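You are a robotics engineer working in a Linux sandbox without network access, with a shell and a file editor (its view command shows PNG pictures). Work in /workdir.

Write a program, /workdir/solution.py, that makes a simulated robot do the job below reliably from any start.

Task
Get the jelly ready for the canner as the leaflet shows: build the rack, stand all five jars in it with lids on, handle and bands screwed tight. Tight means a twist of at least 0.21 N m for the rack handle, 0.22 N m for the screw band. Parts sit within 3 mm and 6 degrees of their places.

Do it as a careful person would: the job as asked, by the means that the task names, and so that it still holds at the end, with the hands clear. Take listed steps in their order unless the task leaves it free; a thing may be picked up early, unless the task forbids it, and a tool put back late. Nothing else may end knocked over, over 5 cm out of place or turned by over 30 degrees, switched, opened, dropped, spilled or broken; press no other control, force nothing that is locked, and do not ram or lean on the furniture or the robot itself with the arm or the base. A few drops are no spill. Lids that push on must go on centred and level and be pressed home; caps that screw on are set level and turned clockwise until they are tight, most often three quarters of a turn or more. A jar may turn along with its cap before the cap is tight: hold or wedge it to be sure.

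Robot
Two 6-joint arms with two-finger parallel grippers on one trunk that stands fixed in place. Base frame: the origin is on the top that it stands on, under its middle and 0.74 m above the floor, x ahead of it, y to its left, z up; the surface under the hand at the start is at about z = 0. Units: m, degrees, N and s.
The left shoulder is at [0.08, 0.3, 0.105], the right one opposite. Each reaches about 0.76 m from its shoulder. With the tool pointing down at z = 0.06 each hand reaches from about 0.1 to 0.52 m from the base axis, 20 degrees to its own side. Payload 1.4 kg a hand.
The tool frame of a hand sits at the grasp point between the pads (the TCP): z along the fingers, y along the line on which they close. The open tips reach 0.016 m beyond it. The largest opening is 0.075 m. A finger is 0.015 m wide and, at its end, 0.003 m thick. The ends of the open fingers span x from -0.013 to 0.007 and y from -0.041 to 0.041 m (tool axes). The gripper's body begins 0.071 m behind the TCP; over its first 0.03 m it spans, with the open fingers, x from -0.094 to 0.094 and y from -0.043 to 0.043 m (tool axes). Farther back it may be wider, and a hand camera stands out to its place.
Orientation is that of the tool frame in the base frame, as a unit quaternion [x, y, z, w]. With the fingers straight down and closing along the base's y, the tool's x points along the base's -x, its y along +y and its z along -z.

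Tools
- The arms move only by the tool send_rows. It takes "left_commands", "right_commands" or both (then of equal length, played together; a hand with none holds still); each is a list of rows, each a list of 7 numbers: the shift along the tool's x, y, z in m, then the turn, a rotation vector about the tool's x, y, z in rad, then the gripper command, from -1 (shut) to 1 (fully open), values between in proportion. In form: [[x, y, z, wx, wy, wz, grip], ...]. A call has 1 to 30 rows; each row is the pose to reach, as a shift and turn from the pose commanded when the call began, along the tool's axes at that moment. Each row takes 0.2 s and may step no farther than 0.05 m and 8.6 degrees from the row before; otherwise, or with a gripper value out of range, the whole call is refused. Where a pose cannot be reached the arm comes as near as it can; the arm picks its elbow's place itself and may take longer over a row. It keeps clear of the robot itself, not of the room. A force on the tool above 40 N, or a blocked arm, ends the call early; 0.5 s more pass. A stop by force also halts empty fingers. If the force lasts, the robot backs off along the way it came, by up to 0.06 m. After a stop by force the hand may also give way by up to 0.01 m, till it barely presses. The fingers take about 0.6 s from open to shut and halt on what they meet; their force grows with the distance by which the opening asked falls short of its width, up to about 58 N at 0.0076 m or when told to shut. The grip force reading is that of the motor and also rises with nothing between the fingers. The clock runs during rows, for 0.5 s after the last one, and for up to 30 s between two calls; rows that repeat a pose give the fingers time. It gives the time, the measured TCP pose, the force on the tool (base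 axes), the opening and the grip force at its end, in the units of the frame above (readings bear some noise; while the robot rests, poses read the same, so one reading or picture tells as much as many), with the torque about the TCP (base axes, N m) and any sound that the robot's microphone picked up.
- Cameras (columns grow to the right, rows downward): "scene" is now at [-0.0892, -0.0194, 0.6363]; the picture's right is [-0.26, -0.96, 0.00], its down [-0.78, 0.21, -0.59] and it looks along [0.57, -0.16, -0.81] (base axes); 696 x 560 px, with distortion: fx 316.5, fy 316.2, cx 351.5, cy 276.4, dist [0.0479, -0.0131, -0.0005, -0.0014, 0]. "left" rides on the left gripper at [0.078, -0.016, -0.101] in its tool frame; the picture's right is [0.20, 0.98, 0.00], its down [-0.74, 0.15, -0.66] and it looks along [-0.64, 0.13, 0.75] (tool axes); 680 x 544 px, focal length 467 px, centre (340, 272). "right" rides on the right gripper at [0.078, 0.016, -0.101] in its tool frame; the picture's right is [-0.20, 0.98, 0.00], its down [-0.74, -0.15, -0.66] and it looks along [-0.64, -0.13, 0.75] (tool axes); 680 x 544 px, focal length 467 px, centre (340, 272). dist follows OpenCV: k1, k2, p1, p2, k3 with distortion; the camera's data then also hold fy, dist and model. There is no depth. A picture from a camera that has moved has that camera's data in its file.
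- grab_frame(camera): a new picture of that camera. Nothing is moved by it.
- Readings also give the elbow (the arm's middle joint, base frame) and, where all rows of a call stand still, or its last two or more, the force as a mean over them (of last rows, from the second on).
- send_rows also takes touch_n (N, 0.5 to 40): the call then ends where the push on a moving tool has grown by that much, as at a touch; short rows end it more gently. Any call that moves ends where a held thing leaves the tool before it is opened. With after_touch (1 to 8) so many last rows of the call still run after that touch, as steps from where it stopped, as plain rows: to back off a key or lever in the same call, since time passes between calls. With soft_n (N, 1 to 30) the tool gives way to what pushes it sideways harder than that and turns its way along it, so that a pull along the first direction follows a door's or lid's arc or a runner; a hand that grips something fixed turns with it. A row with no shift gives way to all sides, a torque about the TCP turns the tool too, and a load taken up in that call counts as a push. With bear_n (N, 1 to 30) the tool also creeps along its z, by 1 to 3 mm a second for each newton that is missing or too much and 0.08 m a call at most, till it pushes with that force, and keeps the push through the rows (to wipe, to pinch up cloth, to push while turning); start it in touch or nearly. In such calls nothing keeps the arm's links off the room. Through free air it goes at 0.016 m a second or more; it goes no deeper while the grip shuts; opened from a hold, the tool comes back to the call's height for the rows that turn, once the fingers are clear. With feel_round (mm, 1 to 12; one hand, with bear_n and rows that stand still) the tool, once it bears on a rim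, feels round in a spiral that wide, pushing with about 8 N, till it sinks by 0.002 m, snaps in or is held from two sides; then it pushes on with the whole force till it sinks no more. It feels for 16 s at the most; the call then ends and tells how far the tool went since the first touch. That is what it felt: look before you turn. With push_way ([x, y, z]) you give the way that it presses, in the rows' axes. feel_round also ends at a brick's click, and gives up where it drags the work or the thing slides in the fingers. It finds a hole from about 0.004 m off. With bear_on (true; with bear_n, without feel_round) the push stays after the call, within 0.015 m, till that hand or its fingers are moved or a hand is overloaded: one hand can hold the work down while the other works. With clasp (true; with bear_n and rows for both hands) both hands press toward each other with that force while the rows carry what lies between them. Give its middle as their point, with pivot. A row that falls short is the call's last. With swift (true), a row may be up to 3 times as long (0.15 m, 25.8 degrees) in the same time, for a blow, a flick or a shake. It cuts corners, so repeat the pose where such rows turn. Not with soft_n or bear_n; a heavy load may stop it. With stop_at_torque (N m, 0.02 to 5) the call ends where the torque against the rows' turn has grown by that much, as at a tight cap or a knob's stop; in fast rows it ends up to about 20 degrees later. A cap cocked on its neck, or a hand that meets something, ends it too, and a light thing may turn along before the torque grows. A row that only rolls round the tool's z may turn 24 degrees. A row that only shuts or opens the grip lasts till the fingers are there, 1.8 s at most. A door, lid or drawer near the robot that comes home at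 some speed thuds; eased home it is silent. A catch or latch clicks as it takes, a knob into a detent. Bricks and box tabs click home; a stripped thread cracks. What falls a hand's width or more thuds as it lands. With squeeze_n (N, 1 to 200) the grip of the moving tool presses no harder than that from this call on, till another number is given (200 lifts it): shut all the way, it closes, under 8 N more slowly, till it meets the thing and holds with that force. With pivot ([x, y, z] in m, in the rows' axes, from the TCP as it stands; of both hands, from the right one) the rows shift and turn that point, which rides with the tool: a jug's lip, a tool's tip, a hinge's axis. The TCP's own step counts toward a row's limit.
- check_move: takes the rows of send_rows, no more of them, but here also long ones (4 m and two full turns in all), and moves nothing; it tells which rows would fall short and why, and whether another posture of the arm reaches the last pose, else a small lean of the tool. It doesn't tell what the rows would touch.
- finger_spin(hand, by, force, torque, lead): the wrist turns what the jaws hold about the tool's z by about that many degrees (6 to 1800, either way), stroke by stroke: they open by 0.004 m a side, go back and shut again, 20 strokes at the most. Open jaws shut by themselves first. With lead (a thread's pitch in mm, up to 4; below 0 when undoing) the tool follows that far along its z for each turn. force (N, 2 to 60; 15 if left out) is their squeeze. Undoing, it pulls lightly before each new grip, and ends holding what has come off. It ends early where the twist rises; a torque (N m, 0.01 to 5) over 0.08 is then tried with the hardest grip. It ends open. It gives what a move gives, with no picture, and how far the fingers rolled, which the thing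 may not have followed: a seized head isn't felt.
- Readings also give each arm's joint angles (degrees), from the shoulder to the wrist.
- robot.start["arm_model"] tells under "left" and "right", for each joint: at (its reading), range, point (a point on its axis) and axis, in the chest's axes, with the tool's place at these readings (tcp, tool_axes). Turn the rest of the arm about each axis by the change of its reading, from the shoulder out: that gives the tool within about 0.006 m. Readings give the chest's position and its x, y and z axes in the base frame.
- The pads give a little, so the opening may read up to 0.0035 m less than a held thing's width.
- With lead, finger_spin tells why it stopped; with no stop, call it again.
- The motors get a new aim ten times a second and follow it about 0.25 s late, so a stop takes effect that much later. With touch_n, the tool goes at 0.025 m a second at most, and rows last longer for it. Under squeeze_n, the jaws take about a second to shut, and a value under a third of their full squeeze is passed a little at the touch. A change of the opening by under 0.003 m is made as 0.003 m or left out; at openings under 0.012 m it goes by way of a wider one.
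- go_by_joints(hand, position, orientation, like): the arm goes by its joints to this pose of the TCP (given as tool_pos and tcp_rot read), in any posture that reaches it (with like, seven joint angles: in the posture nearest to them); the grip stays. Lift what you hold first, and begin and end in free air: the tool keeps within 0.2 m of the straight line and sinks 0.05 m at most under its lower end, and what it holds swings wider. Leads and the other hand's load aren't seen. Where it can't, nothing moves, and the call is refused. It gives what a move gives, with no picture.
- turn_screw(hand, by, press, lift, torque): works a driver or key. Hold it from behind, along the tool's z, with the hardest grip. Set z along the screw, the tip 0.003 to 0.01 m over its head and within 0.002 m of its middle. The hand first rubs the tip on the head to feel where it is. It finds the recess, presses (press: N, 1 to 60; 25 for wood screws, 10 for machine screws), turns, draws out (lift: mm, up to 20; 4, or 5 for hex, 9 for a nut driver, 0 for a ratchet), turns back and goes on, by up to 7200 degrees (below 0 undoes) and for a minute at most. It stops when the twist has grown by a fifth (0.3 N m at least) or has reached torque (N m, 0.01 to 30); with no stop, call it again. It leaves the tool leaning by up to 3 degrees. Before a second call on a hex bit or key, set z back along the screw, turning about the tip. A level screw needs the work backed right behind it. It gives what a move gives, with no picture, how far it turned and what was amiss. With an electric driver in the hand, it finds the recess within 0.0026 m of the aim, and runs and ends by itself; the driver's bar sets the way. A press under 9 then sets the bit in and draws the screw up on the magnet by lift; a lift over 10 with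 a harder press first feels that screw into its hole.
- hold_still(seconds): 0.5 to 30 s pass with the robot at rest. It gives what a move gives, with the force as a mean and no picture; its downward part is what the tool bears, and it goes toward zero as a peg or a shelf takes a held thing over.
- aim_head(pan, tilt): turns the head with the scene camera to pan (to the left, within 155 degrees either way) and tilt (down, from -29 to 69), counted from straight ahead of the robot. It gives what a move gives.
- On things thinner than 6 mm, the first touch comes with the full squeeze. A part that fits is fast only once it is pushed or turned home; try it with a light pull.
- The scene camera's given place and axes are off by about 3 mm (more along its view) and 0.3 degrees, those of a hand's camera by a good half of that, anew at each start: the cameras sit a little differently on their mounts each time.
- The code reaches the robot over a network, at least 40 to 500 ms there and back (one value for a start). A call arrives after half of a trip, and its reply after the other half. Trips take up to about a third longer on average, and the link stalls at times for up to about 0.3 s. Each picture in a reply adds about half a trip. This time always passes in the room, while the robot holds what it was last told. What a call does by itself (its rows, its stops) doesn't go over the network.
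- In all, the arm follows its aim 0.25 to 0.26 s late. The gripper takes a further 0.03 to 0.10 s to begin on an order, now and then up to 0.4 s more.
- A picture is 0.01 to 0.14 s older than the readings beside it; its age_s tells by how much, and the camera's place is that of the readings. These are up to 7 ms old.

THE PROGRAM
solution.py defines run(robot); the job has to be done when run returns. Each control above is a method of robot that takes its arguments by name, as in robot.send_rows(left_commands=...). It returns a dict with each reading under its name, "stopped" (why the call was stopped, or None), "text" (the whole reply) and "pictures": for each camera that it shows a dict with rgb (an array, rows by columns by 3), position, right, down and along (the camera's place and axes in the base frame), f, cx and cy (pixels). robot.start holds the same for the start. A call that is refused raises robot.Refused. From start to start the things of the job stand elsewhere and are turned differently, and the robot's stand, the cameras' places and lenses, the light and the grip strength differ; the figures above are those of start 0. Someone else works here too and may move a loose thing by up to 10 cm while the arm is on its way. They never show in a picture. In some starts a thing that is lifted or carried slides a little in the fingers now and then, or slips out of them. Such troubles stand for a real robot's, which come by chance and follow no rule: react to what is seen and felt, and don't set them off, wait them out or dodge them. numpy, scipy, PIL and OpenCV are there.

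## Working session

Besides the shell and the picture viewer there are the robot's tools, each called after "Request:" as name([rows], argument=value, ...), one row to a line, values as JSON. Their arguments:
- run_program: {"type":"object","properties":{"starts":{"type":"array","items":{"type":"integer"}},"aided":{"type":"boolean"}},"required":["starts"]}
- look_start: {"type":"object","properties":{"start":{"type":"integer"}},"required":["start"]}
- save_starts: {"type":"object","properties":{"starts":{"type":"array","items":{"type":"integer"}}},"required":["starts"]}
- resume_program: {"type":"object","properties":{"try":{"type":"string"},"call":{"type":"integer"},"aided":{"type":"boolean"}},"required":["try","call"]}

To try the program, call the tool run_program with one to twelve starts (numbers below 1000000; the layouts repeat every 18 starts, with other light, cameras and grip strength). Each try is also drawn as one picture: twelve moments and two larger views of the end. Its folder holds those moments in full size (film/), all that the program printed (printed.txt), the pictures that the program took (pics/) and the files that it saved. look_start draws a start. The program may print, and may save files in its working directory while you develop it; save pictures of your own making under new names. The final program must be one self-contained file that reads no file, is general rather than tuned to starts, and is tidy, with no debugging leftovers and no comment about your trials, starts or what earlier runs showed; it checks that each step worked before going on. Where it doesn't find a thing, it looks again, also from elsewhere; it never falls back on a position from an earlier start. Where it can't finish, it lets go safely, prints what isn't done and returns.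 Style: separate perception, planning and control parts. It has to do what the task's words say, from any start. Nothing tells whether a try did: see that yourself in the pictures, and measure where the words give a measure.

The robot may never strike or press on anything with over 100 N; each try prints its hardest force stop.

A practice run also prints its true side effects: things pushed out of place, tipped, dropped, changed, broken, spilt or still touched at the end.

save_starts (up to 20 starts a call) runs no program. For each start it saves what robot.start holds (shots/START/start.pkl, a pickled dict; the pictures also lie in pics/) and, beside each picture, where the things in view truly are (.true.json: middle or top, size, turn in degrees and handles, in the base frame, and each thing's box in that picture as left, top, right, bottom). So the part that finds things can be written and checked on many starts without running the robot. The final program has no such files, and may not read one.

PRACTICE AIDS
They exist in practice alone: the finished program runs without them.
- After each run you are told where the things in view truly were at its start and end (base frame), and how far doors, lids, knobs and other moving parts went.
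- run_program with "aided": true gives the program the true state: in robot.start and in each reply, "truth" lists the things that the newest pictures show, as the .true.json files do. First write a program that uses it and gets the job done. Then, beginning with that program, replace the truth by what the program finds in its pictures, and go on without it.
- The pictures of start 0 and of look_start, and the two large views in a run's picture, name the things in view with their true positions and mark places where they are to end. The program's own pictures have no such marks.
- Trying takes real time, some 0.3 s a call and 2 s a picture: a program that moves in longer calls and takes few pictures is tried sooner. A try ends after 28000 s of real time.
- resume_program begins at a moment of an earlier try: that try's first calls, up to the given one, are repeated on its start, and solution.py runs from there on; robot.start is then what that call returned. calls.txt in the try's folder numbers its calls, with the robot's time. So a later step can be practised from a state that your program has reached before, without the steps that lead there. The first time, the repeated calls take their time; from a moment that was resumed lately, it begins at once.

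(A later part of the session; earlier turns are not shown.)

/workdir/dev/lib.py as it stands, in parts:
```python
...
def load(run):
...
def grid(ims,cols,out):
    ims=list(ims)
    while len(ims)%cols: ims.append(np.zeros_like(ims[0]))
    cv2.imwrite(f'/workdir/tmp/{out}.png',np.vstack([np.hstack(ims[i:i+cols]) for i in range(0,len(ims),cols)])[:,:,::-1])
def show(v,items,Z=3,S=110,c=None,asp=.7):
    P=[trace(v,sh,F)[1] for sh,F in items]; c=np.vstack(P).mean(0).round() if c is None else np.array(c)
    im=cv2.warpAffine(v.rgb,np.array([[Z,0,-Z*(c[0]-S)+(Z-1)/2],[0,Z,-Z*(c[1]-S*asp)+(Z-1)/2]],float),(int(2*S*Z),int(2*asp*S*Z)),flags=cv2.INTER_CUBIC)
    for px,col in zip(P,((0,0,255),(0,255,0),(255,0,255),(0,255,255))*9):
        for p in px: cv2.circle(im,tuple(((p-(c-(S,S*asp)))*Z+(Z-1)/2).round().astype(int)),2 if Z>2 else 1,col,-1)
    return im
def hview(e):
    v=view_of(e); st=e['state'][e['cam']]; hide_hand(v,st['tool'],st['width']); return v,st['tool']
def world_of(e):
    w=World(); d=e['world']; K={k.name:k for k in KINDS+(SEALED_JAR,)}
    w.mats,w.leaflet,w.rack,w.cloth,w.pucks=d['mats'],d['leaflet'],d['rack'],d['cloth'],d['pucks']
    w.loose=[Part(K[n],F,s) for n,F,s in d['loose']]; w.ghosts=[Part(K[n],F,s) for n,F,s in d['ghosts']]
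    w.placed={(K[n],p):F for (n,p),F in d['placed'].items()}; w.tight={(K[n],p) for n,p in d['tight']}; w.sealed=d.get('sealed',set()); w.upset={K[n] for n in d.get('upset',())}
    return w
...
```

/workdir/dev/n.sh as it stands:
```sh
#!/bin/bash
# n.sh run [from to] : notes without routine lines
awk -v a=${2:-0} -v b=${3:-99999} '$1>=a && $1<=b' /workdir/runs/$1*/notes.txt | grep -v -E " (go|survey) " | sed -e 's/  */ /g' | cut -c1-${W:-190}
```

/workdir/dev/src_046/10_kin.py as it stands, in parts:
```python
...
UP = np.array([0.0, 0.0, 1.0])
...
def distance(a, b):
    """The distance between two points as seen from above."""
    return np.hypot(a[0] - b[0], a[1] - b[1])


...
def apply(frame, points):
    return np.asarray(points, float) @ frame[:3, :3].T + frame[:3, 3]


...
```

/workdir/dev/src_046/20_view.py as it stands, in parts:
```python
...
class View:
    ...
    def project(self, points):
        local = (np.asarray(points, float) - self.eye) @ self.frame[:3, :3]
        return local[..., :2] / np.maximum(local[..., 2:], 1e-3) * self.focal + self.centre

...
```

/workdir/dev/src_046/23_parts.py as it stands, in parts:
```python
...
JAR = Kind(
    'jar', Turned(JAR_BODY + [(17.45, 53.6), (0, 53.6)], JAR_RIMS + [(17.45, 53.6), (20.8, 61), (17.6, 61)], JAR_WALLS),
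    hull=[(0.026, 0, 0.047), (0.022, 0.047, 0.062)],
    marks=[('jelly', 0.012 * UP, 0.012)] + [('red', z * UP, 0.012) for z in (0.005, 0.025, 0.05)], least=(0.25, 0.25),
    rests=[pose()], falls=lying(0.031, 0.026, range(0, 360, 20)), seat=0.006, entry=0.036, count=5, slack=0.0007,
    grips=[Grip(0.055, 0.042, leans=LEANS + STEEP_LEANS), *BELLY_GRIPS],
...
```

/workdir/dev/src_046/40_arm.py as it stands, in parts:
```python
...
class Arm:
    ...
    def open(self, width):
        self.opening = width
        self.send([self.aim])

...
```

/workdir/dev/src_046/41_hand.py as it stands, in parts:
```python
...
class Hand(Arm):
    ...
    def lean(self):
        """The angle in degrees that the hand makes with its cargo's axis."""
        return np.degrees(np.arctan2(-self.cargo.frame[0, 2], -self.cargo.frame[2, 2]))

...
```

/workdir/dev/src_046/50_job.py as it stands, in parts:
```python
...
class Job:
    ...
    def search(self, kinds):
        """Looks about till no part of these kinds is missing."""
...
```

```bash
cd /workdir && W=175 dev/n.sh 046_start134 | grep "SETBACK\|HOP\|fallen\|tumbled\|SEATED" | cut -c1-165 | sed -n '7,70p'
```

```text
 391 #178 p51 SETBACK the divider doesn't sit well offer:2457 < put_in:2474 < install:2682 < attempt:2849
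 416 #190 p53 HOP divider left grip0 lean-0 from (348,255,32.0 t0) to 0 (349,254,32.0 t0) cost 1.4 q[ -8 16 13 -29 0 -2]
 463 #215 p58 SEATED divider place=0 off=(-0.1 0.8 1.7|-0.3 0.2 0.5) T[div +4,+3 z32 y-84 t0] T[pla -3,+2 z0 y-85 t0]
 463 #216 p59 HOP handle left grip0 lean15 from (295,390,0.0 t0) to 0 (348,256,46.0 t0) cost 0.2 q[ 21 -9 27 -33 0 1]
 568 #276 p70 SEATED handle place=0 off=(0.4 -1.1 1.7|0.1 0.1 0.0) T[han -2,+4 z51 y-92 t0] T[pla -2,+4 z0 y-86 t0]
 799 #409 p84 SEATED clamped off=(-0.3 0.5 1.0|0.2 0.1 0.3) T[div +4,+3 z32 y-91 t0] T[pla -3,+3 z0 y-91 t0]
 799 #410 p85 HOP jar left grip0 lean10 from (490,388,0.0 t0) to 1 (362,326,6.0 t0) cost 0.8 q[ 12 39 -25 -24 0 2]
 842 #433 p90 SEATED jar place=1 off=(-0.0 -0.5 1.4|-0.0 -0.1 0.0) T[jel -3,+2 z6 y-83 t0] T[pla -24,-60 z0 y-91 t0]
 842 #434 p91 HOP jar left grip0 lean10 from (385,549,8.0 t0) to 4 (361,201,6.0 t0) cost 0.8 q[ 37 31 -14 -27 0 -2]
 879 #453 p95 SEATED jar place=4 off=(0.0 0.1 1.1|-0.1 0.2 -0.0) T[jel -3,+3 z6 y-161 t0] T[pla -23,+66 z0 y-91 t0]
 879 #454 p96 HOP jar left grip0 lean30 from (468,644,8.0 t0) to 2 (289,301,6.0 t0) cost 1.8 q[ 40 42 -27 -44 0 0]
 899 #464 p98 SETBACK the left arm was stopped: stopped in row 4 (left hand): the held thing left the tool; the commanded pose is now the measured one send:2056 < fo
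 928 #478 p104 fallen (162,120,28.9 t39) covers=[0.00 0.00 0.00 0.00 0.00 0.00 0.00 0.00 0.00 0.00 0.00 0.00] T[jel +204,+65 z6 y-161 t0]
 937 #480 p105 HOP jar left grip0 lean40 from (469,556,8.0 t0) to 3 (289,224,6.0 t0) cost 1.9 q[ 32 21 9 -70 2 2]
 986 #501 p109 SEATED jar place=3 off=(-0.1 0.1 0.2|-0.0 0.2 0.0) T[jel -3,+2 z6 y-104 t0] T[pla +52,+40 z0 y-91 t0]
 986 #502 p110 HOP jar left grip0 lean40 from (463,640,8.0 t0) to 2 (288,303,6.0 t0) cost 2.6 q[ 40 31 -5 -65 0 0]
 995 #505 p111 SETBACK the jar is not where it was take:2288 < install:2677 < attempt:2849
 1026 #519 p117 fallen (157,116,13.8 t40) covers=[0.00 0.00 0.00 0.00 0.00 0.00 0.00 0.00 0.00 0.00 0.00 0.00] T[jel +134,+94 z6 y-104 t0]
 1061 #532 p122 HOP jar left grip0 lean30 from (395,641,8.0 t0) to 2 (288,303,6.0 t0) cost 10.0 q[ 45 28 -5 -52 -3 -4]
 1121 #555 p127 SEATED jar place=2 off=(-0.9 0.6 1.4|-0.1 -0.1 0.0) T[jel -5,+4 z6 y169 t0] T[pla +49,-36 z0 y-91 t0]
 1124 #557 p128 HOP jar left grip1 lean-52 from (393,603,36.5 t90) to None (250,510,8.0 t0) cost 8.4 q[ 57 19 21 -65 41 97]
 1141 #559 p129 SETBACK the jar is not where it was take:2288 < install:2677 < attempt:2849
 1174 #573 p135 fallen (209,62,94.0 t150) covers=[0.00 0.00 0.00 0.00 0.00 0.00 0.00 0.00 0.00 0.00 0.00 0.00] T[jel +78,+150 z6 y-104 t0]
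 1221 #592 p143 HOP jar left grip0 lean45 from (261,225,0.0 t0) to None (250,510,8.0 t0) cost 7.1 q[-40 -39 62 -55 -33 -40]
 1271 #612 p147 HOP jar left grip0 lean0 from (250,510,8.0 t0) to 0 (408,262,6.0 t0) cost 0.1 q[ 48 13 12 -25 0 -2]
 1314 #634 p152 SEATED jar place=0 off=(1.9 -1.6 1.2|-0.3 0.0 0.0) T[jel -1,+1 z6 y-63 t0] T[pla -68,+3 z0 y-91 t0]
 1314 #635 p153 HOP lid left grip0 lean-0 from (393,468,19.0 t0) to 4 (361,201,68.0 t0) cost 0.0 q[ 27 35 -9 -25 0 -3]
 1362 #663 p157 SEATED lid place=4 off=(-0.4 2.1 -1.6|-0.4 0.8 -0.0) T[lid -3,+3 z66 y-141 t0] T[jel -3,+4 z6 y-162 t0]
 1362 #664 p158 HOP lid left grip0 lean-0 from (319,469,19.0 t0) to 1 (362,326,68.0 t0) cost 0.0 q[ 33 21 11 -32 0 3]
 1393 #683 p163 SEATED lid place=1 off=(-1.5 1.5 -0.4|-0.6 0.0 0.0) T[lid -4,+2 z66 y-102 t0] T[jel -3,+2 z6 y-83 t0]
 1393 #684 p164 HOP lid left grip0 lean-0 from (319,555,19.0 t0) to 0 (409,262,68.0 t0) cost 0.0 q[ 44 32 -6 -27 0 4]
 1430 #707 p170 SEATED lid place=0 off=(-1.2 -0.3 -0.6|-0.5 0.5 0.0) T[lid -4,+3 z66 y-110 t0] T[jel -4,+3 z6 y-63 t0]
 1430 #708 p171 HOP lid left grip0 lean-0 from (251,651,19.0 t0) to 3 (288,226,68.0 t0) cost 0.9 q[ 55 31 -3 -27 0 85]
 1461 #726 p178 SETBACK the lid or its place doesn't show aim_at:2390 < offer:2452 < put_in:2474 < install:2682 < attempt:2849
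 1486 #738 p180 HOP lid left grip0 lean-10 from (401,476,19.0 t0) to 3 (288,226,68.0 t0) cost 0.9 q[ 37 35 -8 -23 9 -62]
 1523 #759 p187 SETBACK the lid or its place doesn't show aim_at:2390 < offer:2452 < put_in:2474 < install:2682 < attempt:2849
 1556 #774 p191 HOP lid left grip0 lean10 from (326,475,19.0 t0) to 3 (288,225,68.0 t0) cost 1.1 q[ 33 13 20 -44 1 3]
 1594 #797 p198 SETBACK the lid or its place doesn't show aim_at:2390 < offer:2452 < put_in:2474 < install:2682 < attempt:2849
 1622 #809 p200 HOP lid left grip0 lean0 from (401,476,19.0 t0) to 3 (288,225,68.0 t0) cost 1.6 q[ 28 37 -13 -24 0 -2]
 1654 #828 p207 SETBACK the lid or its place doesn't show aim_at:2390 < offer:2452 < put_in:2474 < install:2682 < attempt:2849
 1687 #843 p211 HOP lid left grip0 lean-20 from (401,476,19.0 t0) to 3 (288,225,68.0 t0) cost 2.0 q[ 42 37 -6 -23 19 -67]
 1724 #863 p218 SETBACK the lid or its place doesn't show aim_at:2390 < offer:2452 < put_in:2474 < install:2682 < attempt:2849
 1752 #876 p220 HOP lid left grip0 lean-10 from (326,475,19.0 t0) to 3 (288,225,68.0 t0) cost 1.8 q[ 27 30 0 -22 -5 27]
 1784 #895 p227 SETBACK the lid or its place doesn't show aim_at:2390 < offer:2452 < put_in:2474 < install:2682 < attempt:2849
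 1817 #910 p231 HOP band left grip0 lean-0 from (234,433,8.0 t0) to 4 (363,200,62.0 t0) cost 0.0 q[ 38 3 35 -38 0 -2]
 1854 #930 p236 SEATED band place=4 off=(-0.8 0.6 1.3|-0.1 -0.0 0.0) T[ban -3,+2 z62 y156 t0] T[jel -3,+2 z6 y-162 t0]
 2031 #1028 p251 SEATED sealed jar place=4 off=(-0.0 0.3 0.9|-0.2 0.0 0.0) T[jel -2,+2 z6 y-166 t0] T[pla -21,+64 z0 y-91 t0]
 2031 #1029 p252 HOP band left grip0 lean-0 from (240,11,8.0 t0) to 0 (409,261,62.0 t0) cost 0.0 q[-58 28 3 -31 0 2]
 2074 #1053 p257 SEATED band place=0 off=(-1.4 2.0 1.8|0.0 -0.1 0.0) T[ban -52,-57 z57 y58 t0] T[jel -4,+4 z6 y-65 t0]
 2250 #1155 p271 SETBACK the left arm was stopped: stopped in row 6 (left hand): the held thing left the tool; the commanded pose is now the measured one send:2056 <
 2280 #1169 p277 fallen (272,136,19.7 t77) covers=[7.3 0.6 6.4 0.0 1.9 10.3 5.6 0.5 4.4 0.0 1.3 8.0] T[jel -5,+5 z-11 y91 t90]
 2280 #1169 p277 tumbled (269,142,29.6 t92) fits=[0.66 0.56 0.61] T[jel -3,+3 z-11 y91 t90]
 2280 #1169 p277 HOP sealed jar right grip0 lean90 from (269,142,29.6 t92) to None (363,22,34.0 t90) cost 22.9 q[ 48 43 -17 -48 -21 53]
 2358 #1189 p281 HOP sealed jar left grip1 lean-45 from (363,22,34.0 t90) to None (250,465,8.0 t0) cost 5.5 q[-41 -1 45 -89 2 3]
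 2429 #1211 p285 HOP sealed jar left grip0 lean10 from (250,465,8.0 t0) to 0 (406,263,6.0 t0) cost 0.8 q[ 41 -3 28 -35 0 1]
 2468 #1230 p289 SEATED sealed jar place=0 off=(-0.4 0.2 0.8|0.1 -0.3 0.0) T[jel -4,+2 z6 y31 t0] T[pla -69,+3 z0 y-91 t0]
 2468 #1231 p290 HOP band left grip0 lean-0 from (226,82,8.0 t0) to 1 (363,326,62.0 t0) cost 0.6 q[-52 14 22 -36 0 -2]
 2529 #1263 p298 SEATED band place=1 off=(-0.6 -0.3 1.3|0.0 0.1 0.0) T[ban -3,+3 z62 y-46 t0] T[jel -3,+3 z6 y-82 t0]
 2717 #1367 p313 SEATED sealed jar place=1 off=(-0.1 -0.1 2.3|0.1 0.1 0.0) T[jel -3,+5 z6 y-124 t0] T[pla -25,-60 z0 y-91 t0]
 2717 #1368 p314 HOP lid left grip0 lean20 from (326,475,19.0 t0) to 2 (289,302,68.0 t0) cost 2.0 q[ 34 4 32 -56 1 3]
 2749 #1385 p318 SEATED lid place=2 off=(0.3 -1.0 -0.3|0.1 0.0 0.0) T[lid -4,+3 z66 y32 t0] T[jel -5,+3 z6 y168 t0]
 2749 #1386 p319 HOP lid left grip0 lean30 from (320,642,19.0 t0) to 3 (289,224,68.0 t0) cost 3.1 q[ 52 20 16 -65 -4 -7]
 2781 #1404 p326 SETBACK the lid or its place doesn't show aim_at:2390 < offer:2452 < put_in:2474 < install:2682 < attempt:2849
 2808 #1416 p328 HOP lid left grip0 lean20 from (251,651,19.0 t0) to 3 (289,224,68.0 t0) cost 2.2 q[ 61 22 10 -51 -7 -18]
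```

```bash
cd /workdir && W=175 dev/n.sh 046_start132 | grep "SETBACK\|HOP lid\|HOP band\|fallen\|tumbled\|SEATED lid" | cut -c1-165 | head -60
```

```text
 108 #46 p20 SETBACK the right arm finds no free way go:2234 < take:2298 < install:2677 < attempt:2849
 358 #173 p50 SETBACK the divider doesn't sit well offer:2457 < put_in:2474 < install:2682 < attempt:2849
 888 #493 p109 SETBACK the left arm finds no free way go:2234 < take:2298 < install:2677 < attempt:2849
 915 #503 p112 SETBACK a pose is out of the left arm's reach pass_through:2096 < move:2104 < lift:2314 < install:2678 < attempt:2849
 1052 #566 p127 SETBACK the jar is not where it was take:2288 < install:2677 < attempt:2849
 1082 #583 p134 fallen (189,82,25.1 t59) covers=[0.00 0.00 0.00 0.00 0.00 0.00 0.00 0.00 0.00 0.00 0.00 0.00 0.00 0.00] T[jel +145,-132 z6 y-173 t0]
 1236 #648 p153 HOP lid right grip0 lean10 from (333,80,19.0 t0) to 1 (431,-86,68.0 t0) cost 0.4 q[ 54 48 -32 -25 4 23]
 1270 #671 p158 SEATED lid place=1 off=(4.0 -3.6 0.8|-3.5 -6.2 -0.0) T[lid -4,-5 z63 y-111 t8] T[jel -6,+2 z6 y50 t0]
 1270 #671 p158 SETBACK the lid doesn't sit well check_seat:2705 < install:2683 < attempt:2849
 1280 #675 p159 HOP lid left grip0 lean30 from (437,-91,68.8 t7) to 2 (362,-56,68.0 t0) cost 6.1 q[-40 49 -42 -29 29 56]
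 1309 #686 p162 SETBACK the lid has slipped see_cargo:2323 < aim_at:2382 < offer:2452 < put_in:2474 < install:2682 < attempt:2849
 1328 #693 p164 HOP lid right grip0 lean-10 from (362,-56,68.0 t0) to 4 (352,-182,68.0 t0) cost 3.7 q[ 50 25 -4 -21 10 -88]
 1349 #696 p165 SETBACK the lid is not where it was take:2288 < install:2677 < attempt:2849
 1476 #760 p194 HOP lid right grip0 lean20 from (409,79,19.0 t0) to 1 (439,-87,68.0 t0) cost 2.0 q[ 47 49 -33 -35 -1 -3]
 1573 #819 p205 HOP lid left grip0 lean-20 from (258,259,19.0 t0) to 2 (365,-58,68.0 t0) cost 2.0 q[-15 18 22 -21 -2 5]
 1630 #839 p209 SEATED lid place=2 off=(-0.6 0.2 0.4|1.2 -0.1 0.0) T[lid -3,+0 z66 y-9 t0] T[jel -3,+1 z6 y-173 t0]
 1630 #840 p210 HOP lid left grip0 lean20 from (403,78,19.0 t0) to 3 (312,-114,68.0 t0) cost 2.2 q[-33 23 8 -51 -1 -3]
 1687 #879 p220 SEATED lid place=3 off=(0.5 1.8 -1.3|0.3 0.2 0.0) T[lid -2,+1 z66 y-71 t0] T[jel -3,+1 z6 y-89 t0]
 1687 #880 p221 HOP lid right grip0 lean30 from (333,169,19.0 t0) to 4 (352,-181,68.0 t0) cost 3.0 q[ 60 44 -23 -51 0 0]
 1737 #903 p225 SEATED lid place=4 off=(-2.2 0.3 -0.7|0.1 0.1 0.0) T[lid -5,+2 z66 y-85 t0] T[jel -5,+2 z6 y-167 t0]
 1737 #904 p226 HOP lid left grip0 lean-0 from (334,258,19.0 t0) to None (329,77,19.0 t0) cost 4.6 q[-13 13 22 -35 0 27]
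 1779 #925 p230 HOP lid right grip0 lean10 from (329,77,19.0 t0) to 1 (437,-85,68.0 t0) cost 1.6 q[ 54 46 -30 -25 4 24]
 1829 #952 p236 SEATED lid place=1 off=(2.0 -0.4 0.1|0.3 -0.3 -0.0) T[lid -5,-4 z63 y-108 t14] T[jel -4,+1 z6 y48 t0]
 1829 #953 p237 HOP lid right grip0 lean20 from (508,-100,11.0 t0) to 0 (427,-164,68.0 t0) cost 12.8 q[ 26 47 -29 -29 16 54]
 1836 #956 p238 SETBACK the lid is not where it was take:2288 < install:2677 < attempt:2849
 1865 #968 p242 HOP lid right grip0 lean20 from (509,-110,11.0 t0) to 0 (427,-164,68.0 t0) cost 13.7 q[ 23 41 -18 -43 -3 -7]
 1874 #970 p243 SETBACK the lid is not where it was take:2288 < install:2677 < attempt:2849
 2042 #1039 p274 HOP lid right grip0 lean10 from (362,-56,68.0 t0) to 0 (428,-164,68.0 t0) cost 4.7 q[ 39 26 -8 -27 -3 -19]
 2074 #1058 p278 SEATED lid place=0 off=(0.7 -1.3 -0.9|0.1 0.0 0.0) T[lid -3,-0 z66 y-129 t0] T[jel -3,+1 z6 y85 t0]
 2076 #1060 p279 HOP band right grip0 lean-0 from (243,-479,8.0 t0) to 2 (363,-57,62.0 t0) cost 1.0 q[-44 10 26 -37 0 -4]
 2273 #1174 p299 HOP band right grip0 lean-0 from (261,-314,8.0 t0) to 0 (423,-162,62.0 t0) cost 1.1 q[ -3 -1 39 -38 0 -3]
 2491 #1309 p322 HOP band right grip0 lean-0 from (145,126,0.0 t0) to 3 (313,-112,62.0 t0) cost 1.5 q[ 74 46 -25 -21 0 54]
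 2815 #1515 p368 HOP band right grip0 lean-0 from (265,90,8.0 t0) to 4 (353,-179,62.0 t0) cost 1.7 q[ 68 44 -23 -21 0 -72]
 3051 #1658 p392 HOP band right grip0 lean-20 from (126,-368,0.0 t0) to None (190,-92,0.0 t0) cost 12.9 q[-11 -10 56 -29 10 -30]
 3069 #1666 p394 SETBACK the hand doesn't get to the band close_on:2262 < seize:2274 < take:2300 < install:2677 < attempt:2849
 3080 #1672 p395 HOP band right grip0 lean-30 from (127,-370,1.6 t0) to None (205,-167,0.0 t0) cost 13.3 q[ -8 2 52 -27 14 -25]
 3115 #1690 p399 HOP band right grip0 lean10 from (205,-167,0.0 t0) to 1 (434,-83,62.0 t0) cost 1.9 q[ 41 -12 49 -46 5 30]
 3158 #1721 p409 SETBACK the lid doesn't sit well offer:2457 < put_in:2474 < install:2682 < attempt:2849
 3195 #1739 p413 HOP lid left grip0 lean40 from (438,-85,68.9 t6) to 1 (440,-88,68.0 t0) cost 10.4 q[-41 30 -4 -69 16 13]
 3258 #1763 p418 SEATED lid place=1 off=(3.4 -1.7 2.8|-7.5 -3.5 0.0) T[lid -1,+5 z67 y-120 t7] T[jel -0,-0 z6 y44 t0]
 3258 #1763 p418 SETBACK the lid doesn't sit well check_seat:2705 < install:2683 < attempt:2849
 3270 #1767 p419 HOP lid left grip0 lean40 from (435,-89,70.8 t8) to 1 (433,-86,68.0 t0) cost 11.7 q[-41 31 -5 -68 19 11]
 3307 #1786 p424 SETBACK the lid has swivelled in the fingers put_in:2478 < install:2682 < attempt:2849
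```

```bash
cd /workdir && W=175 dev/n.sh 046_start130 1584 1636 | cut -c1-150;  W=175 dev/n.sh 046_start132 1236 1271 | cut -c1-150; grep -h "SEATED lid" runs/04[46]*/notes.txt | wc -l;  grep "SEATED lid" runs/04[46]*/notes.txt | grep -v "t[012]\] T" | sed 's/runs\///; s/notes.txt//' | cut -c1-150
```

```text
 1584 #659 p175 rack fit=0.60 moved=(0.0 0.2 1.8|-0.1 -0.3 0.1)
 1584 #660 p176 HOP lid right grip0 lean10 from (331,61,19.0 t0) to 4 (389,-63,68.0 t0) cost 0.3 q[ 53 43 -24 -29 1 3]
 1604 #663 p177 locate lid fit=0.88 (332,60,19.5 t0) moved=(1.2 -1.1 0.5|0.0 -0.4 0.0) T[lid -3,-4 z17 y-88 t0]
 1606 #665 p178 locate lid fit=0.83 (331,60,19.9 t0) moved=(-1.0 0.8 0.4|0.1 -0.4 -0.0) T[lid -2,-4 z17 y-88 t0]
 1611 #667 p178 shut width=42.20 miss=(-0.1 0.2 1.6|0.0 -0.0 0.0) moved=(-0.7 -0.8 -2.7|-0.1 0.1 -0.1)
 1617 #671 p179 in hand lid fit=0.76 moved=(-0.2 -0.3 -0.7|0.0 -0.4 -0.0)
 1617 #671 p179 racked fit=0.67 moved=(0.1 2.7 0.7|-0.1 0.0 0.0)
 1617 #671 p179 aim miss=(2.1 3.6 0.0|-0.3 0.3 0.1)
 1618 #673 p180 in hand lid fit=0.73 moved=(0.0 -0.0 -0.1|-0.0 0.0 0.0)
 1618 #673 p180 racked fit=0.66 moved=(-0.7 -0.0 0.8|-0.1 0.1 0.0)
 1618 #673 p180 aim miss=(0.2 0.6 0.0|-0.0 -0.1 0.1)
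 1627 #678 p180 trim n=5 miss=[0.08 -0.41]
 1631 #679 p180 lowered sunk=-3.26 off=[0.36 0.50] T[lid -3,-2 z72 y-104 t0]
 1635 #683 p181 racked fit=0.87 moved=(0.3 -0.2 1.1|4.1 2.1 0.0)
 1635 #683 p181 SEATED lid place=4 off=(-0.3 -0.1 1.1|-1.5 -4.4 0.0) T[lid -3,-2 z65 y-101 t5] T[jel -1,-6 z6 y-162 t0]
 1635 #683 p181 SETBACK the lid doesn't sit well check_seat:2705 < install:2683 < attempt:2849
 1236 #647 p152 rack fit=0.53 moved=(-1.1 -0.4 -0.1|0.2 0.1 -0.1)
 1236 #647 p152 racked fit=0.65 moved=(-0.0 -0.1 -0.1|0.0 0.1 -0.0)
 1236 #647 p152 SEATED jar place=0 off=(0.0 -0.1 -0.1|-0.0 0.1 -0.0) T[jel -2,-0 z6 y85 t0] T[pla -50,+44 z0 y12 t0]
 1236 #648 p153 HOP lid right grip0 lean10 from (333,80,19.0 t0) to 1 (431,-86,68.0 t0) cost 0.4 q[ 54 48 -32 -25 4 23]
 1244 #651 p154 locate lid fit=0.87 (329,78,20.1 t0) moved=(-4.0 -2.2 1.1|0.0 -0.4 0.0) T[lid -7,-1 z17 y-90 t0]
 1245 #653 p155 locate lid fit=0.89 (329,77,20.6 t0) moved=(0.7 -0.5 0.4|0.2 -0.3 0.0) T[lid -7,-0 z17 y-90 t0]
 1250 #656 p155 shut width=42.70 miss=(1.7 -0.6 -1.2|-0.0 -0.1 -0.2) moved=(-0.0 0.1 0.5|0.1 0.0 0.0)
 1255 #660 p156 in hand lid fit=0.80 moved=(0.3 -0.3 -0.2|-0.1 -0.1 0.0)
 1255 #660 p156 racked fit=0.68 moved=(5.1 -0.1 0.8|0.1 0.1 0.0)
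 1255 #660 p156 aim miss=(8.7 2.5 0.0|0.0 -0.3 0.0)
 1257 #662 p157 in hand lid fit=0.79 moved=(-0.1 -0.1 0.2|0.0 0.1 -0.0)
 1257 #662 p157 racked fit=0.68 moved=(-0.1 -0.3 0.6|0.1 0.1 0.0)
 1257 #662 p157 aim miss=(-0.5 -0.2 0.0|0.1 -0.2 0.0)
 1263 #666 p157 trim n=4 miss=[-0.39 -0.15]
 1267 #667 p157 lowered sunk=-2.41 off=[1.33 -0.80] T[lid -3,-1 z72 y-109 t1]
 1270 #671 p158 racked fit=0.85 moved=(0.6 -5.3 0.8|-6.7 -2.3 -0.0)
 1270 #671 p158 SEATED lid place=1 off=(4.0 -3.6 0.8|-3.5 -6.2 -0.0) T[lid -4,-5 z63 y-111 t8] T[jel -6,+2 z6 y50 t0]
 1270 #671 p158 SETBACK the lid doesn't sit well check_seat:2705 < install:2683 < attempt:2849
121
044_start114/: 1102 #593 p141 SEATED lid place=4 off=(-0.9 1.2 -0.2|2.1 -0.6 -0.0) T[lid -1,+1 z65 y37 t5] T[jel -1,-2 z6 y-83 t0]
044_start114/: 1131 #610 p146 SEATED lid place=3 off=(5.1 -0.1 1.6|-0.8 -3.9 0.0) T[lid +2,+1 z64 y-134 t6] T[jel -2,+1 z6 y-114 t0]
044_start117/: 1206 #601 p133 SEATED lid place=3 off=(3.1 -0.4 2.5|0.1 -3.2 -0.0) T[lid +3,+1 z65 y-93 t5] T[jel +1,-2 z6 y169 t0]
044_start119/:  999 #524 p116 SEATED lid place=3 off=(-0.7 0.0 0.2|-0.4 1.1 0.0) T[lid +1,-3 z65 y-75 t4] T[jel +0,-1 z6 y-64 t0]
044_start123/:  842 #506 p107 SEATED lid place=2 off=(0.6 3.8 -0.2|2.3 -1.0 -0.0) T[lid -4,-4 z63 y-141 t9] T[jel +3,-2 z6 y-131 t0]
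046_start130/: 1635 #683 p181 SEATED lid place=4 off=(-0.3 -0.1 1.1|-1.5 -4.4 0.0) T[lid -3,-2 z65 y-101 t5] T[jel -1,-6 z6 y-162 t0]
046_start130/: 1825 #785 p205 SEATED lid place=4 off=(2.5 1.8 0.2|0.2 -0.1 0.0) T[lid -4,-2 z65 y4 t5] T[jel -3,+2 z6 y-164 t0]
046_start130/: 2405 #1101 p262 SEATED lid place=4 off=(-1.8 1.4 -0.8|0.8 -0.9 0.0) T[lid -6,-9 z63 y33 t9] T[jel -2,-2 z6 y-164 t0]
046_start131/:  751 #456 p102 SEATED lid place=0 off=(-0.3 1.3 -0.6|-2.3 2.2 -0.0) T[lid -0,-1 z65 y1 t4] T[jel +1,+1 z6 y-19 t0]
046_start132/: 1270 #671 p158 SEATED lid place=1 off=(4.0 -3.6 0.8|-3.5 -6.2 -0.0) T[lid -4,-5 z63 y-111 t8] T[jel -6,+2 z6 y50 t0]
046_start132/: 1829 #952 p236 SEATED lid place=1 off=(2.0 -0.4 0.1|0.3 -0.3 -0.0) T[lid -5,-4 z63 y-108 t14] T[jel -4,+1 z6 y48 t0]
046_start132/: 3258 #1763 p418 SEATED lid place=1 off=(3.4 -1.7 2.8|-7.5 -3.5 0.0) T[lid -1,+5 z67 y-120 t7] T[jel -0,-0 z6 y44 t0]
046_start133/:  966 #527 p118 SEATED lid place=1 off=(-0.4 -3.8 1.1|-2.3 3.2 -0.0) T[lid +4,+3 z65 y-147 t4] T[jel +1,+3 z6 y-152 t0]
046_start135/: 1153 #564 p127 SEATED lid place=0 off=(-0.6 -0.6 -0.1|-1.2 2.1 -0.0) T[lid -2,-1 z65 y131 t4] T[jel -5,-1 z6 y121 t0]
```

```bash
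cd /workdir && cat > tmp/a.py <<'E'
exec(open('/workdir/dev/lib.py').read())
ims=[]
for run,n,place in (('046_start130',180,4),('046_start132',157,1),('044_start123',106,2),('046_start133',117,1)):
    log,P=load(run); e=P[n]; v,tool=hview(e); w=world_of(P[n+1])
    F=w.rack@w.placed[JAR,place]
    ims.append(show(v,[],Z=3,S=115,c=v.project(apply(F,0.045*UP)),asp=.85))
    ims.append(show(v,[(JAR.shape,F)],Z=3,S=115,c=v.project(apply(F,0.045*UP)),asp=.85))
grid(ims[:4],2,'o'); grid(ims[4:],2,'o2')
E
python3 tmp/a.py
```

```text
(no output)
```

View /workdir/tmp/o.png

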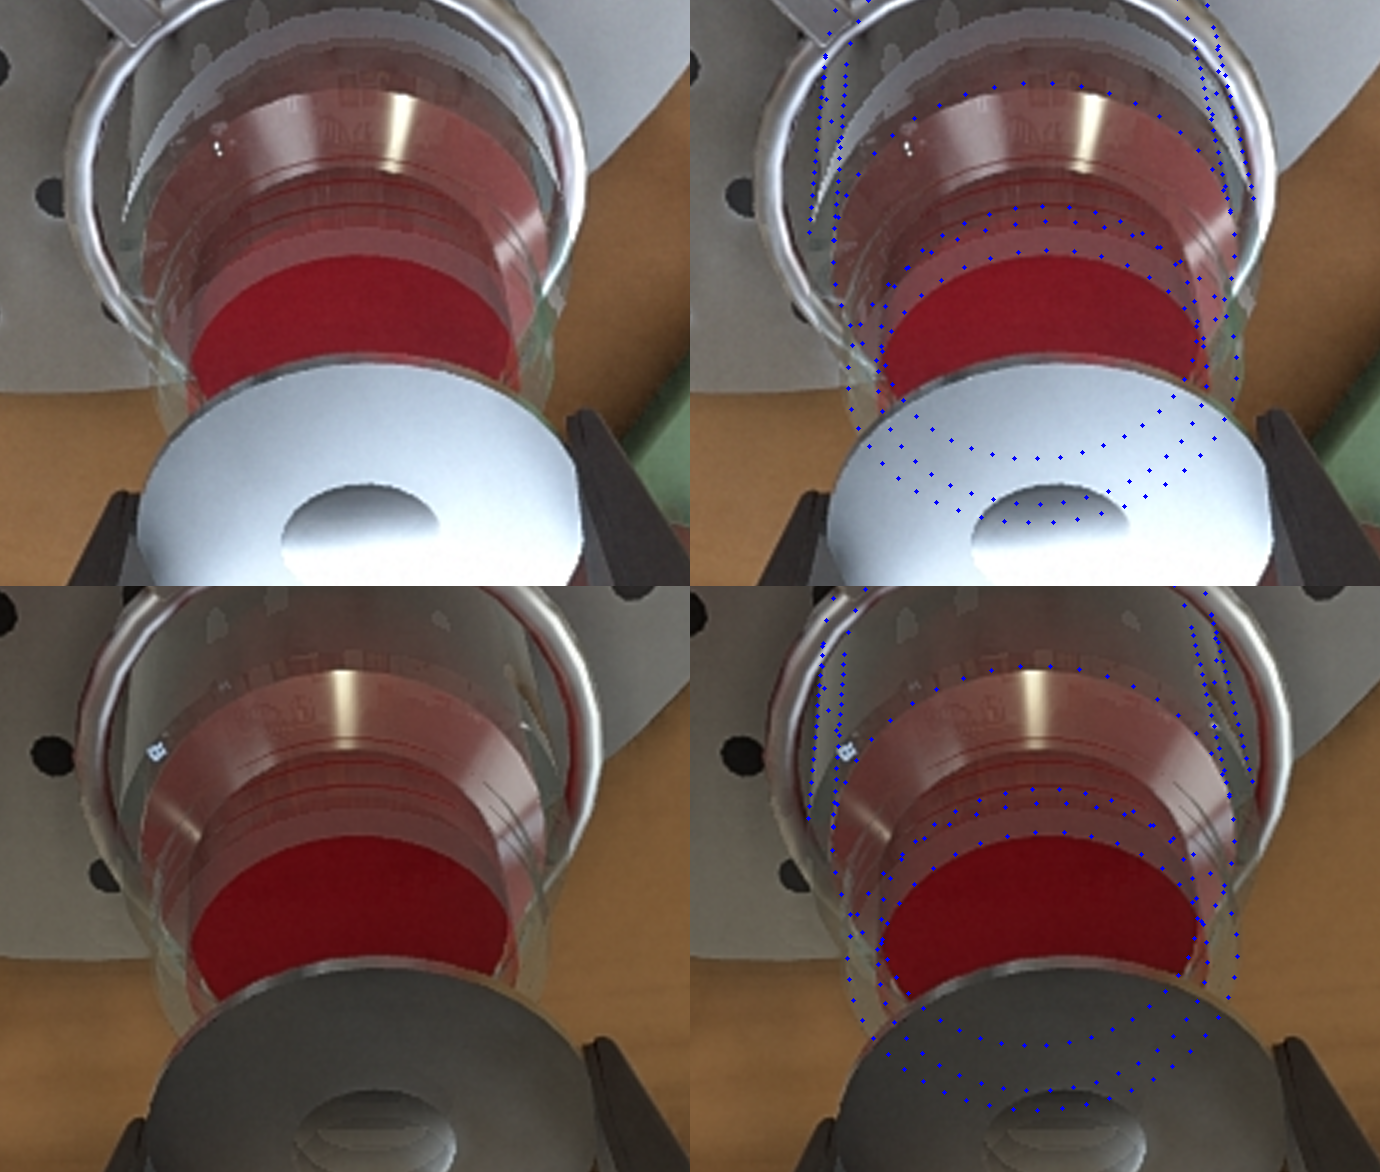

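```bash
cd /workdir && cat > tmp/a.py <<'E'
import glob,re,numpy as np
rows=[]
for f in sorted(glob.glob('runs/04[46]*/notes.txt')):
    L=open(f).read().split('\n'); low=None; n=0
    for l in L:
        if 'HOP lid' in l: lean=re.search(r'lean(-?\d+)',l)[1]; n=0; q=re.search(r'q\[(.*)\]',l)[1]
        m=re.search(r'lowered sunk=(\S+) off=\[(.*?)\] T\[lid (\S+),(\S+) z(\d+) y\S+ t(\d+)',l)
        if m: low=m; n+=1
        m=re.search(r'SEATED lid.*T\[lid (\S+),(\S+) z(\d+) y\S+ t(\d+)\] T\[jel (\S+),(\S+) ',l)
        if m and low:
            rows.append((float(low[1]),int(low[5]),int(low[6]),int(lean),n,int(m[4]),np.hypot(int(m[5])-int(low[3]),int(m[6])-int(low[4])),np.hypot(int(m[1])-int(low[3]),int(m[2])-int(low[4])),f[5:17],l[:5],q))
rows.sort()
a=np.array([r[:8] for r in rows])
for lo,hi in ((-9,-3),(-3,-2),(-2,-1),(-1,0),(0,1),(1,2),(2,3),(3,9)):
    s=a[(a[:,0]>=lo)&(a[:,0]<hi)]
    if len(s): print(lo,hi,len(s),'bad',(s[:,5]>2).sum(),'truez',s[:,1].mean().round(1),'jar-lid0',s[:,6].mean().round(1),'lid moved',s[:,7].mean().round(1))
for r in rows:
    if r[5]>2: print([round(float(x),1) for x in r[:8]],*r[8:])
for ln in sorted(set(a[:,3])): print(ln,(a[:,3]==ln).sum(),((a[:,3]==ln)&(a[:,5]>2)).sum(), a[a[:,3]==ln,0].mean().round(1))
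E
python3 tmp/a.py
```

```text
-9 -3 16 bad 4 truez 71.6 jar-lid0 4.0 lid moved 2.2
-3 -2 10 bad 2 truez 71.2 jar-lid0 2.0 lid moved 2.1
-2 -1 19 bad 3 truez 70.1 jar-lid0 2.3 lid moved 1.7
-1 0 12 bad 1 truez 69.2 jar-lid0 1.8 lid moved 1.6
0 1 8 bad 1 truez 67.9 jar-lid0 1.7 lid moved 1.1
1 2 15 bad 3 truez 66.7 jar-lid0 1.7 lid moved 1.3
2 3 23 bad 0 truez 65.8 jar-lid0 1.3 lid moved 1.0
3 9 18 bad 0 truez 65.4 jar-lid0 1.4 lid moved 0.6
[-4.0, 68.0, 2.0, 10.0, 1.0, 14.0, 6.7, 4.1] 046_start132  1829  54  46 -30 -25   4  24
[-3.5, 73.0, 3.0, 40.0, 1.0, 7.0, 5.0, 2.2] 046_start132  3258 -41  30  -4 -69  16  13
[-3.4, 71.0, 2.0, -20.0, 1.0, 5.0, 5.0, 1.4] 046_start130  1825 -20  19  22 -20   0   0
[-3.3, 72.0, 0.0, 10.0, 1.0, 5.0, 4.5, 0.0] 046_start130  1635  53  43 -24 -29   1   3
[-2.4, 72.0, 1.0, 10.0, 1.0, 8.0, 4.2, 4.1] 046_start132  1270  54  48 -32 -25   4  23
[-2.0, 71.0, 1.0, 30.0, 1.0, 4.0, 3.0, 0.0] 046_start133   966  70  43 -20 -53   0   0
[-2.0, 71.0, 0.0, 10.0, 1.0, 9.0, 5.1, 3.6] 044_start123   842  -4   2  34 -45  -1  -4
[-1.9, 70.0, 1.0, -10.0, 1.0, 4.0, 4.0, 1.0] 046_start135  1153 -26  28   4 -22  -1   4
[-1.2, 70.0, 5.0, 20.0, 1.0, 9.0, 9.4, 1.4] 046_start130  2405  37  22  -2 -37   3   0
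[-0.6, 69.0, 0.0, 40.0, 1.0, 6.0, 5.0, 1.0] 044_start114  1131  71  46 -21 -65   1   1
[0.5, 68.0, 1.0, -20.0, 1.0, 5.0, 4.0, 1.0] 044_start114  1102   59   50  -31  -24   20 -102
[1.2, 66.0, 5.0, 40.0, 1.0, 5.0, 4.5, 1.0] 044_start117  1206  72  45 -20 -65   1   2
[1.7, 68.0, 1.0, 0.0, 1.0, 4.0, 3.6, 1.4] 046_start131   751  46   9  27 -36   0 106
[2.0, 65.0, 4.0, 30.0, 1.0, 4.0, 1.4, 1.0] 044_start119   999  61  52 -38 -43  -9 -17
-20.0 6 2 0.2
-10.0 25 1 -0.2
0.0 36 1 0.0
10.0 28 4 0.6
20.0 13 1 1.8
30.0 7 2 0.2
40.0 6 3 -0.7
```

```bash
cd /workdir && cat > tmp/drops.py <<'E'
exec(open('/workdir/dev/lib.py').read())
import re
for f in sorted(glob.glob('/workdir/runs/'+(sys.argv[1] if len(sys.argv)>1 else '04[46]')+'*/notes.txt')):
    run=f.split('/')[-2]; L=open(f).read().split('\n'); log=None
    for i,l in enumerate(L):
        if ' HOP ' in l: kind=re.search(r'HOP (sealed jar|\w+)',l)[1]
        if ' LIFT ' in l: kind='sealed jar'
        if ' shut ' in l: ts=float(l.split()[0])
        if ' stopped ' in l and 'SETBACK' not in l and 'left the tool' in l:
            if log is None: log=pickle.load(open(f[:-9]+'log.pkl','rb'))
            t,_,p=l.split()[:3]; p=int(p[1:]); at=np.array(re.findall(r'\((-?\d+),(-?\d+),(\S+) t',l)[-1],float)/1e3
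            name={'jar':'jelly','sealed jar':'jelly'}.get(kind,kind)
            rack=log[p-1]['world']['rack'][:3,3]; best=[]
            before=[np.array(x['centre']) for e in log[max(p-25,0):p] for x in (e['truth'] or []) if name in x['name']]
            for e in log[p:p+12]:
                for x in (e['truth'] or []):
                    if name in x['name']:
                        new=min([np.linalg.norm(np.array(x['centre'])-b) for b in before],default=1)
                        best.append((new<0.003,distance(x['centre'],at),x))
            x=min(best,key=lambda b:b[:2])[2] if best else None
            where=re.findall(r'(\w+):\d+',L[i+1])[2:7] if 'SETBACK' in L[i+1] else ''
            print(run[:3],run[9:],t,kind,'dt%.0f'%(float(t)-ts),'tool z%.0f r%.0f'%(at[2]*1e3,distance(at,rack)*1e3),'->', x and 'r%.0f z%.0f tilt%d d%.0f'%(distance(x['centre'],rack)*1e3,x['centre'][2]*1e3,x['tilt'],distance(x['centre'],at)*1e3),'p%d'%p,' '.join(where))
E
python3 tmp/drops.py '04[0-46]'
```

```text
041 104 548 jar dt56 tool z73 r280 -> r68 z37 tilt0 d224 p54 
041 107 868 jar dt4 tool z143 r176 -> r200 z26 tilt90 d31 p103 drive go aim_at offer put_in
041 107 1616 sealed jar dt3 tool z114 r65 -> r66 z80 tilt2 d1 p193 pass_through move lift tighten_band attempt
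041 108 980 jar dt54 tool z73 r418 -> r69 z83 tilt3 d374 p110 
044 112 660 jar dt54 tool z72 r351 -> r66 z83 tilt2 d292 p80 
044 112 711 jar dt3 tool z103 r372 -> r65 z83 tilt2 d309 p86 pass_through move lift install attempt
044 113 2082 sealed jar dt4 tool z142 r79 -> r65 z54 tilt57 d30 p272 drive go tighten_band attempt
044 115 2094 sealed jar dt5 tool z147 r69 -> r69 z53 tilt43 d37 p234 drive go tighten_band attempt
044 116 1544 sealed jar dt1 tool z114 r65 -> r66 z78 tilt3 d2 p194 pass_through move lift tighten_band attempt
044 116 2251 sealed jar dt20 tool z172 r129 -> r121 z28 tilt85 d33 p275 drive go aim_at offer put_in
044 119 690 jar dt54 tool z72 r366 -> r234 z31 tilt0 d352 p76 
044 120 165 divider dt2 tool z53 r300 -> r5 z39 tilt0 d305 p24 pass_through move lift install attempt
044 121 1388 jar dt68 tool z74 r348 -> r156 z31 tilt0 d309 p151 
044 127 1595 sealed jar dt20 tool z129 r123 -> r68 z77 tilt4 d55 p202 drive go aim_at offer put_in
046 129 285 handle dt8 tool z178 r1 -> r53 z38 tilt110 d54 p41 pass_through move aim_at offer put_in
046 130 263 handle dt2 tool z130 r130 -> r5 z121 tilt2 d126 p35 pass_through move lift install attempt
046 130 771 jar dt4 tool z158 r169 -> r179 z39 tilt0 d14 p77 drive go aim_at offer put_in
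046 130 3011 sealed jar dt20 tool z154 r116 -> r119 z35 tilt11 d10 p330 drive go aim_at offer put_in
046 133 2077 sealed jar dt2 tool z109 r71 -> r67 z80 tilt4 d4 p249 pass_through move lift tighten_band attempt
046 134 897 jar dt2 tool z103 r407 -> r68 z37 tilt0 d460 p98 pass_through move lift install attempt
046 134 2248 sealed jar dt20 tool z140 r127 -> r125 z26 tilt90 d29 p271 drive go aim_at offer put_in
046 134 2848 lid dt24 tool z167 r72 -> r124 z2 tilt0 d58 p335 drive go set_down recover attempt
046 135 636 jar dt4 tool z92 r155 -> r163 z31 tilt0 d31 p70 drive go aim_at offer put_in
046 135 1432 sealed jar dt2 tool z116 r67 -> r63 z79 tilt3 d5 p162 pass_through move lift tighten_band attempt
046 135 2065 sealed jar dt8 tool z161 r137 -> r231 z26 tilt90 d133 p234 drive go tighten_band attempt
046 137 1720 sealed jar dt3 tool z106 r65 -> r68 z82 tilt3 d3 p175 pass_through move lift tighten_band attempt
```

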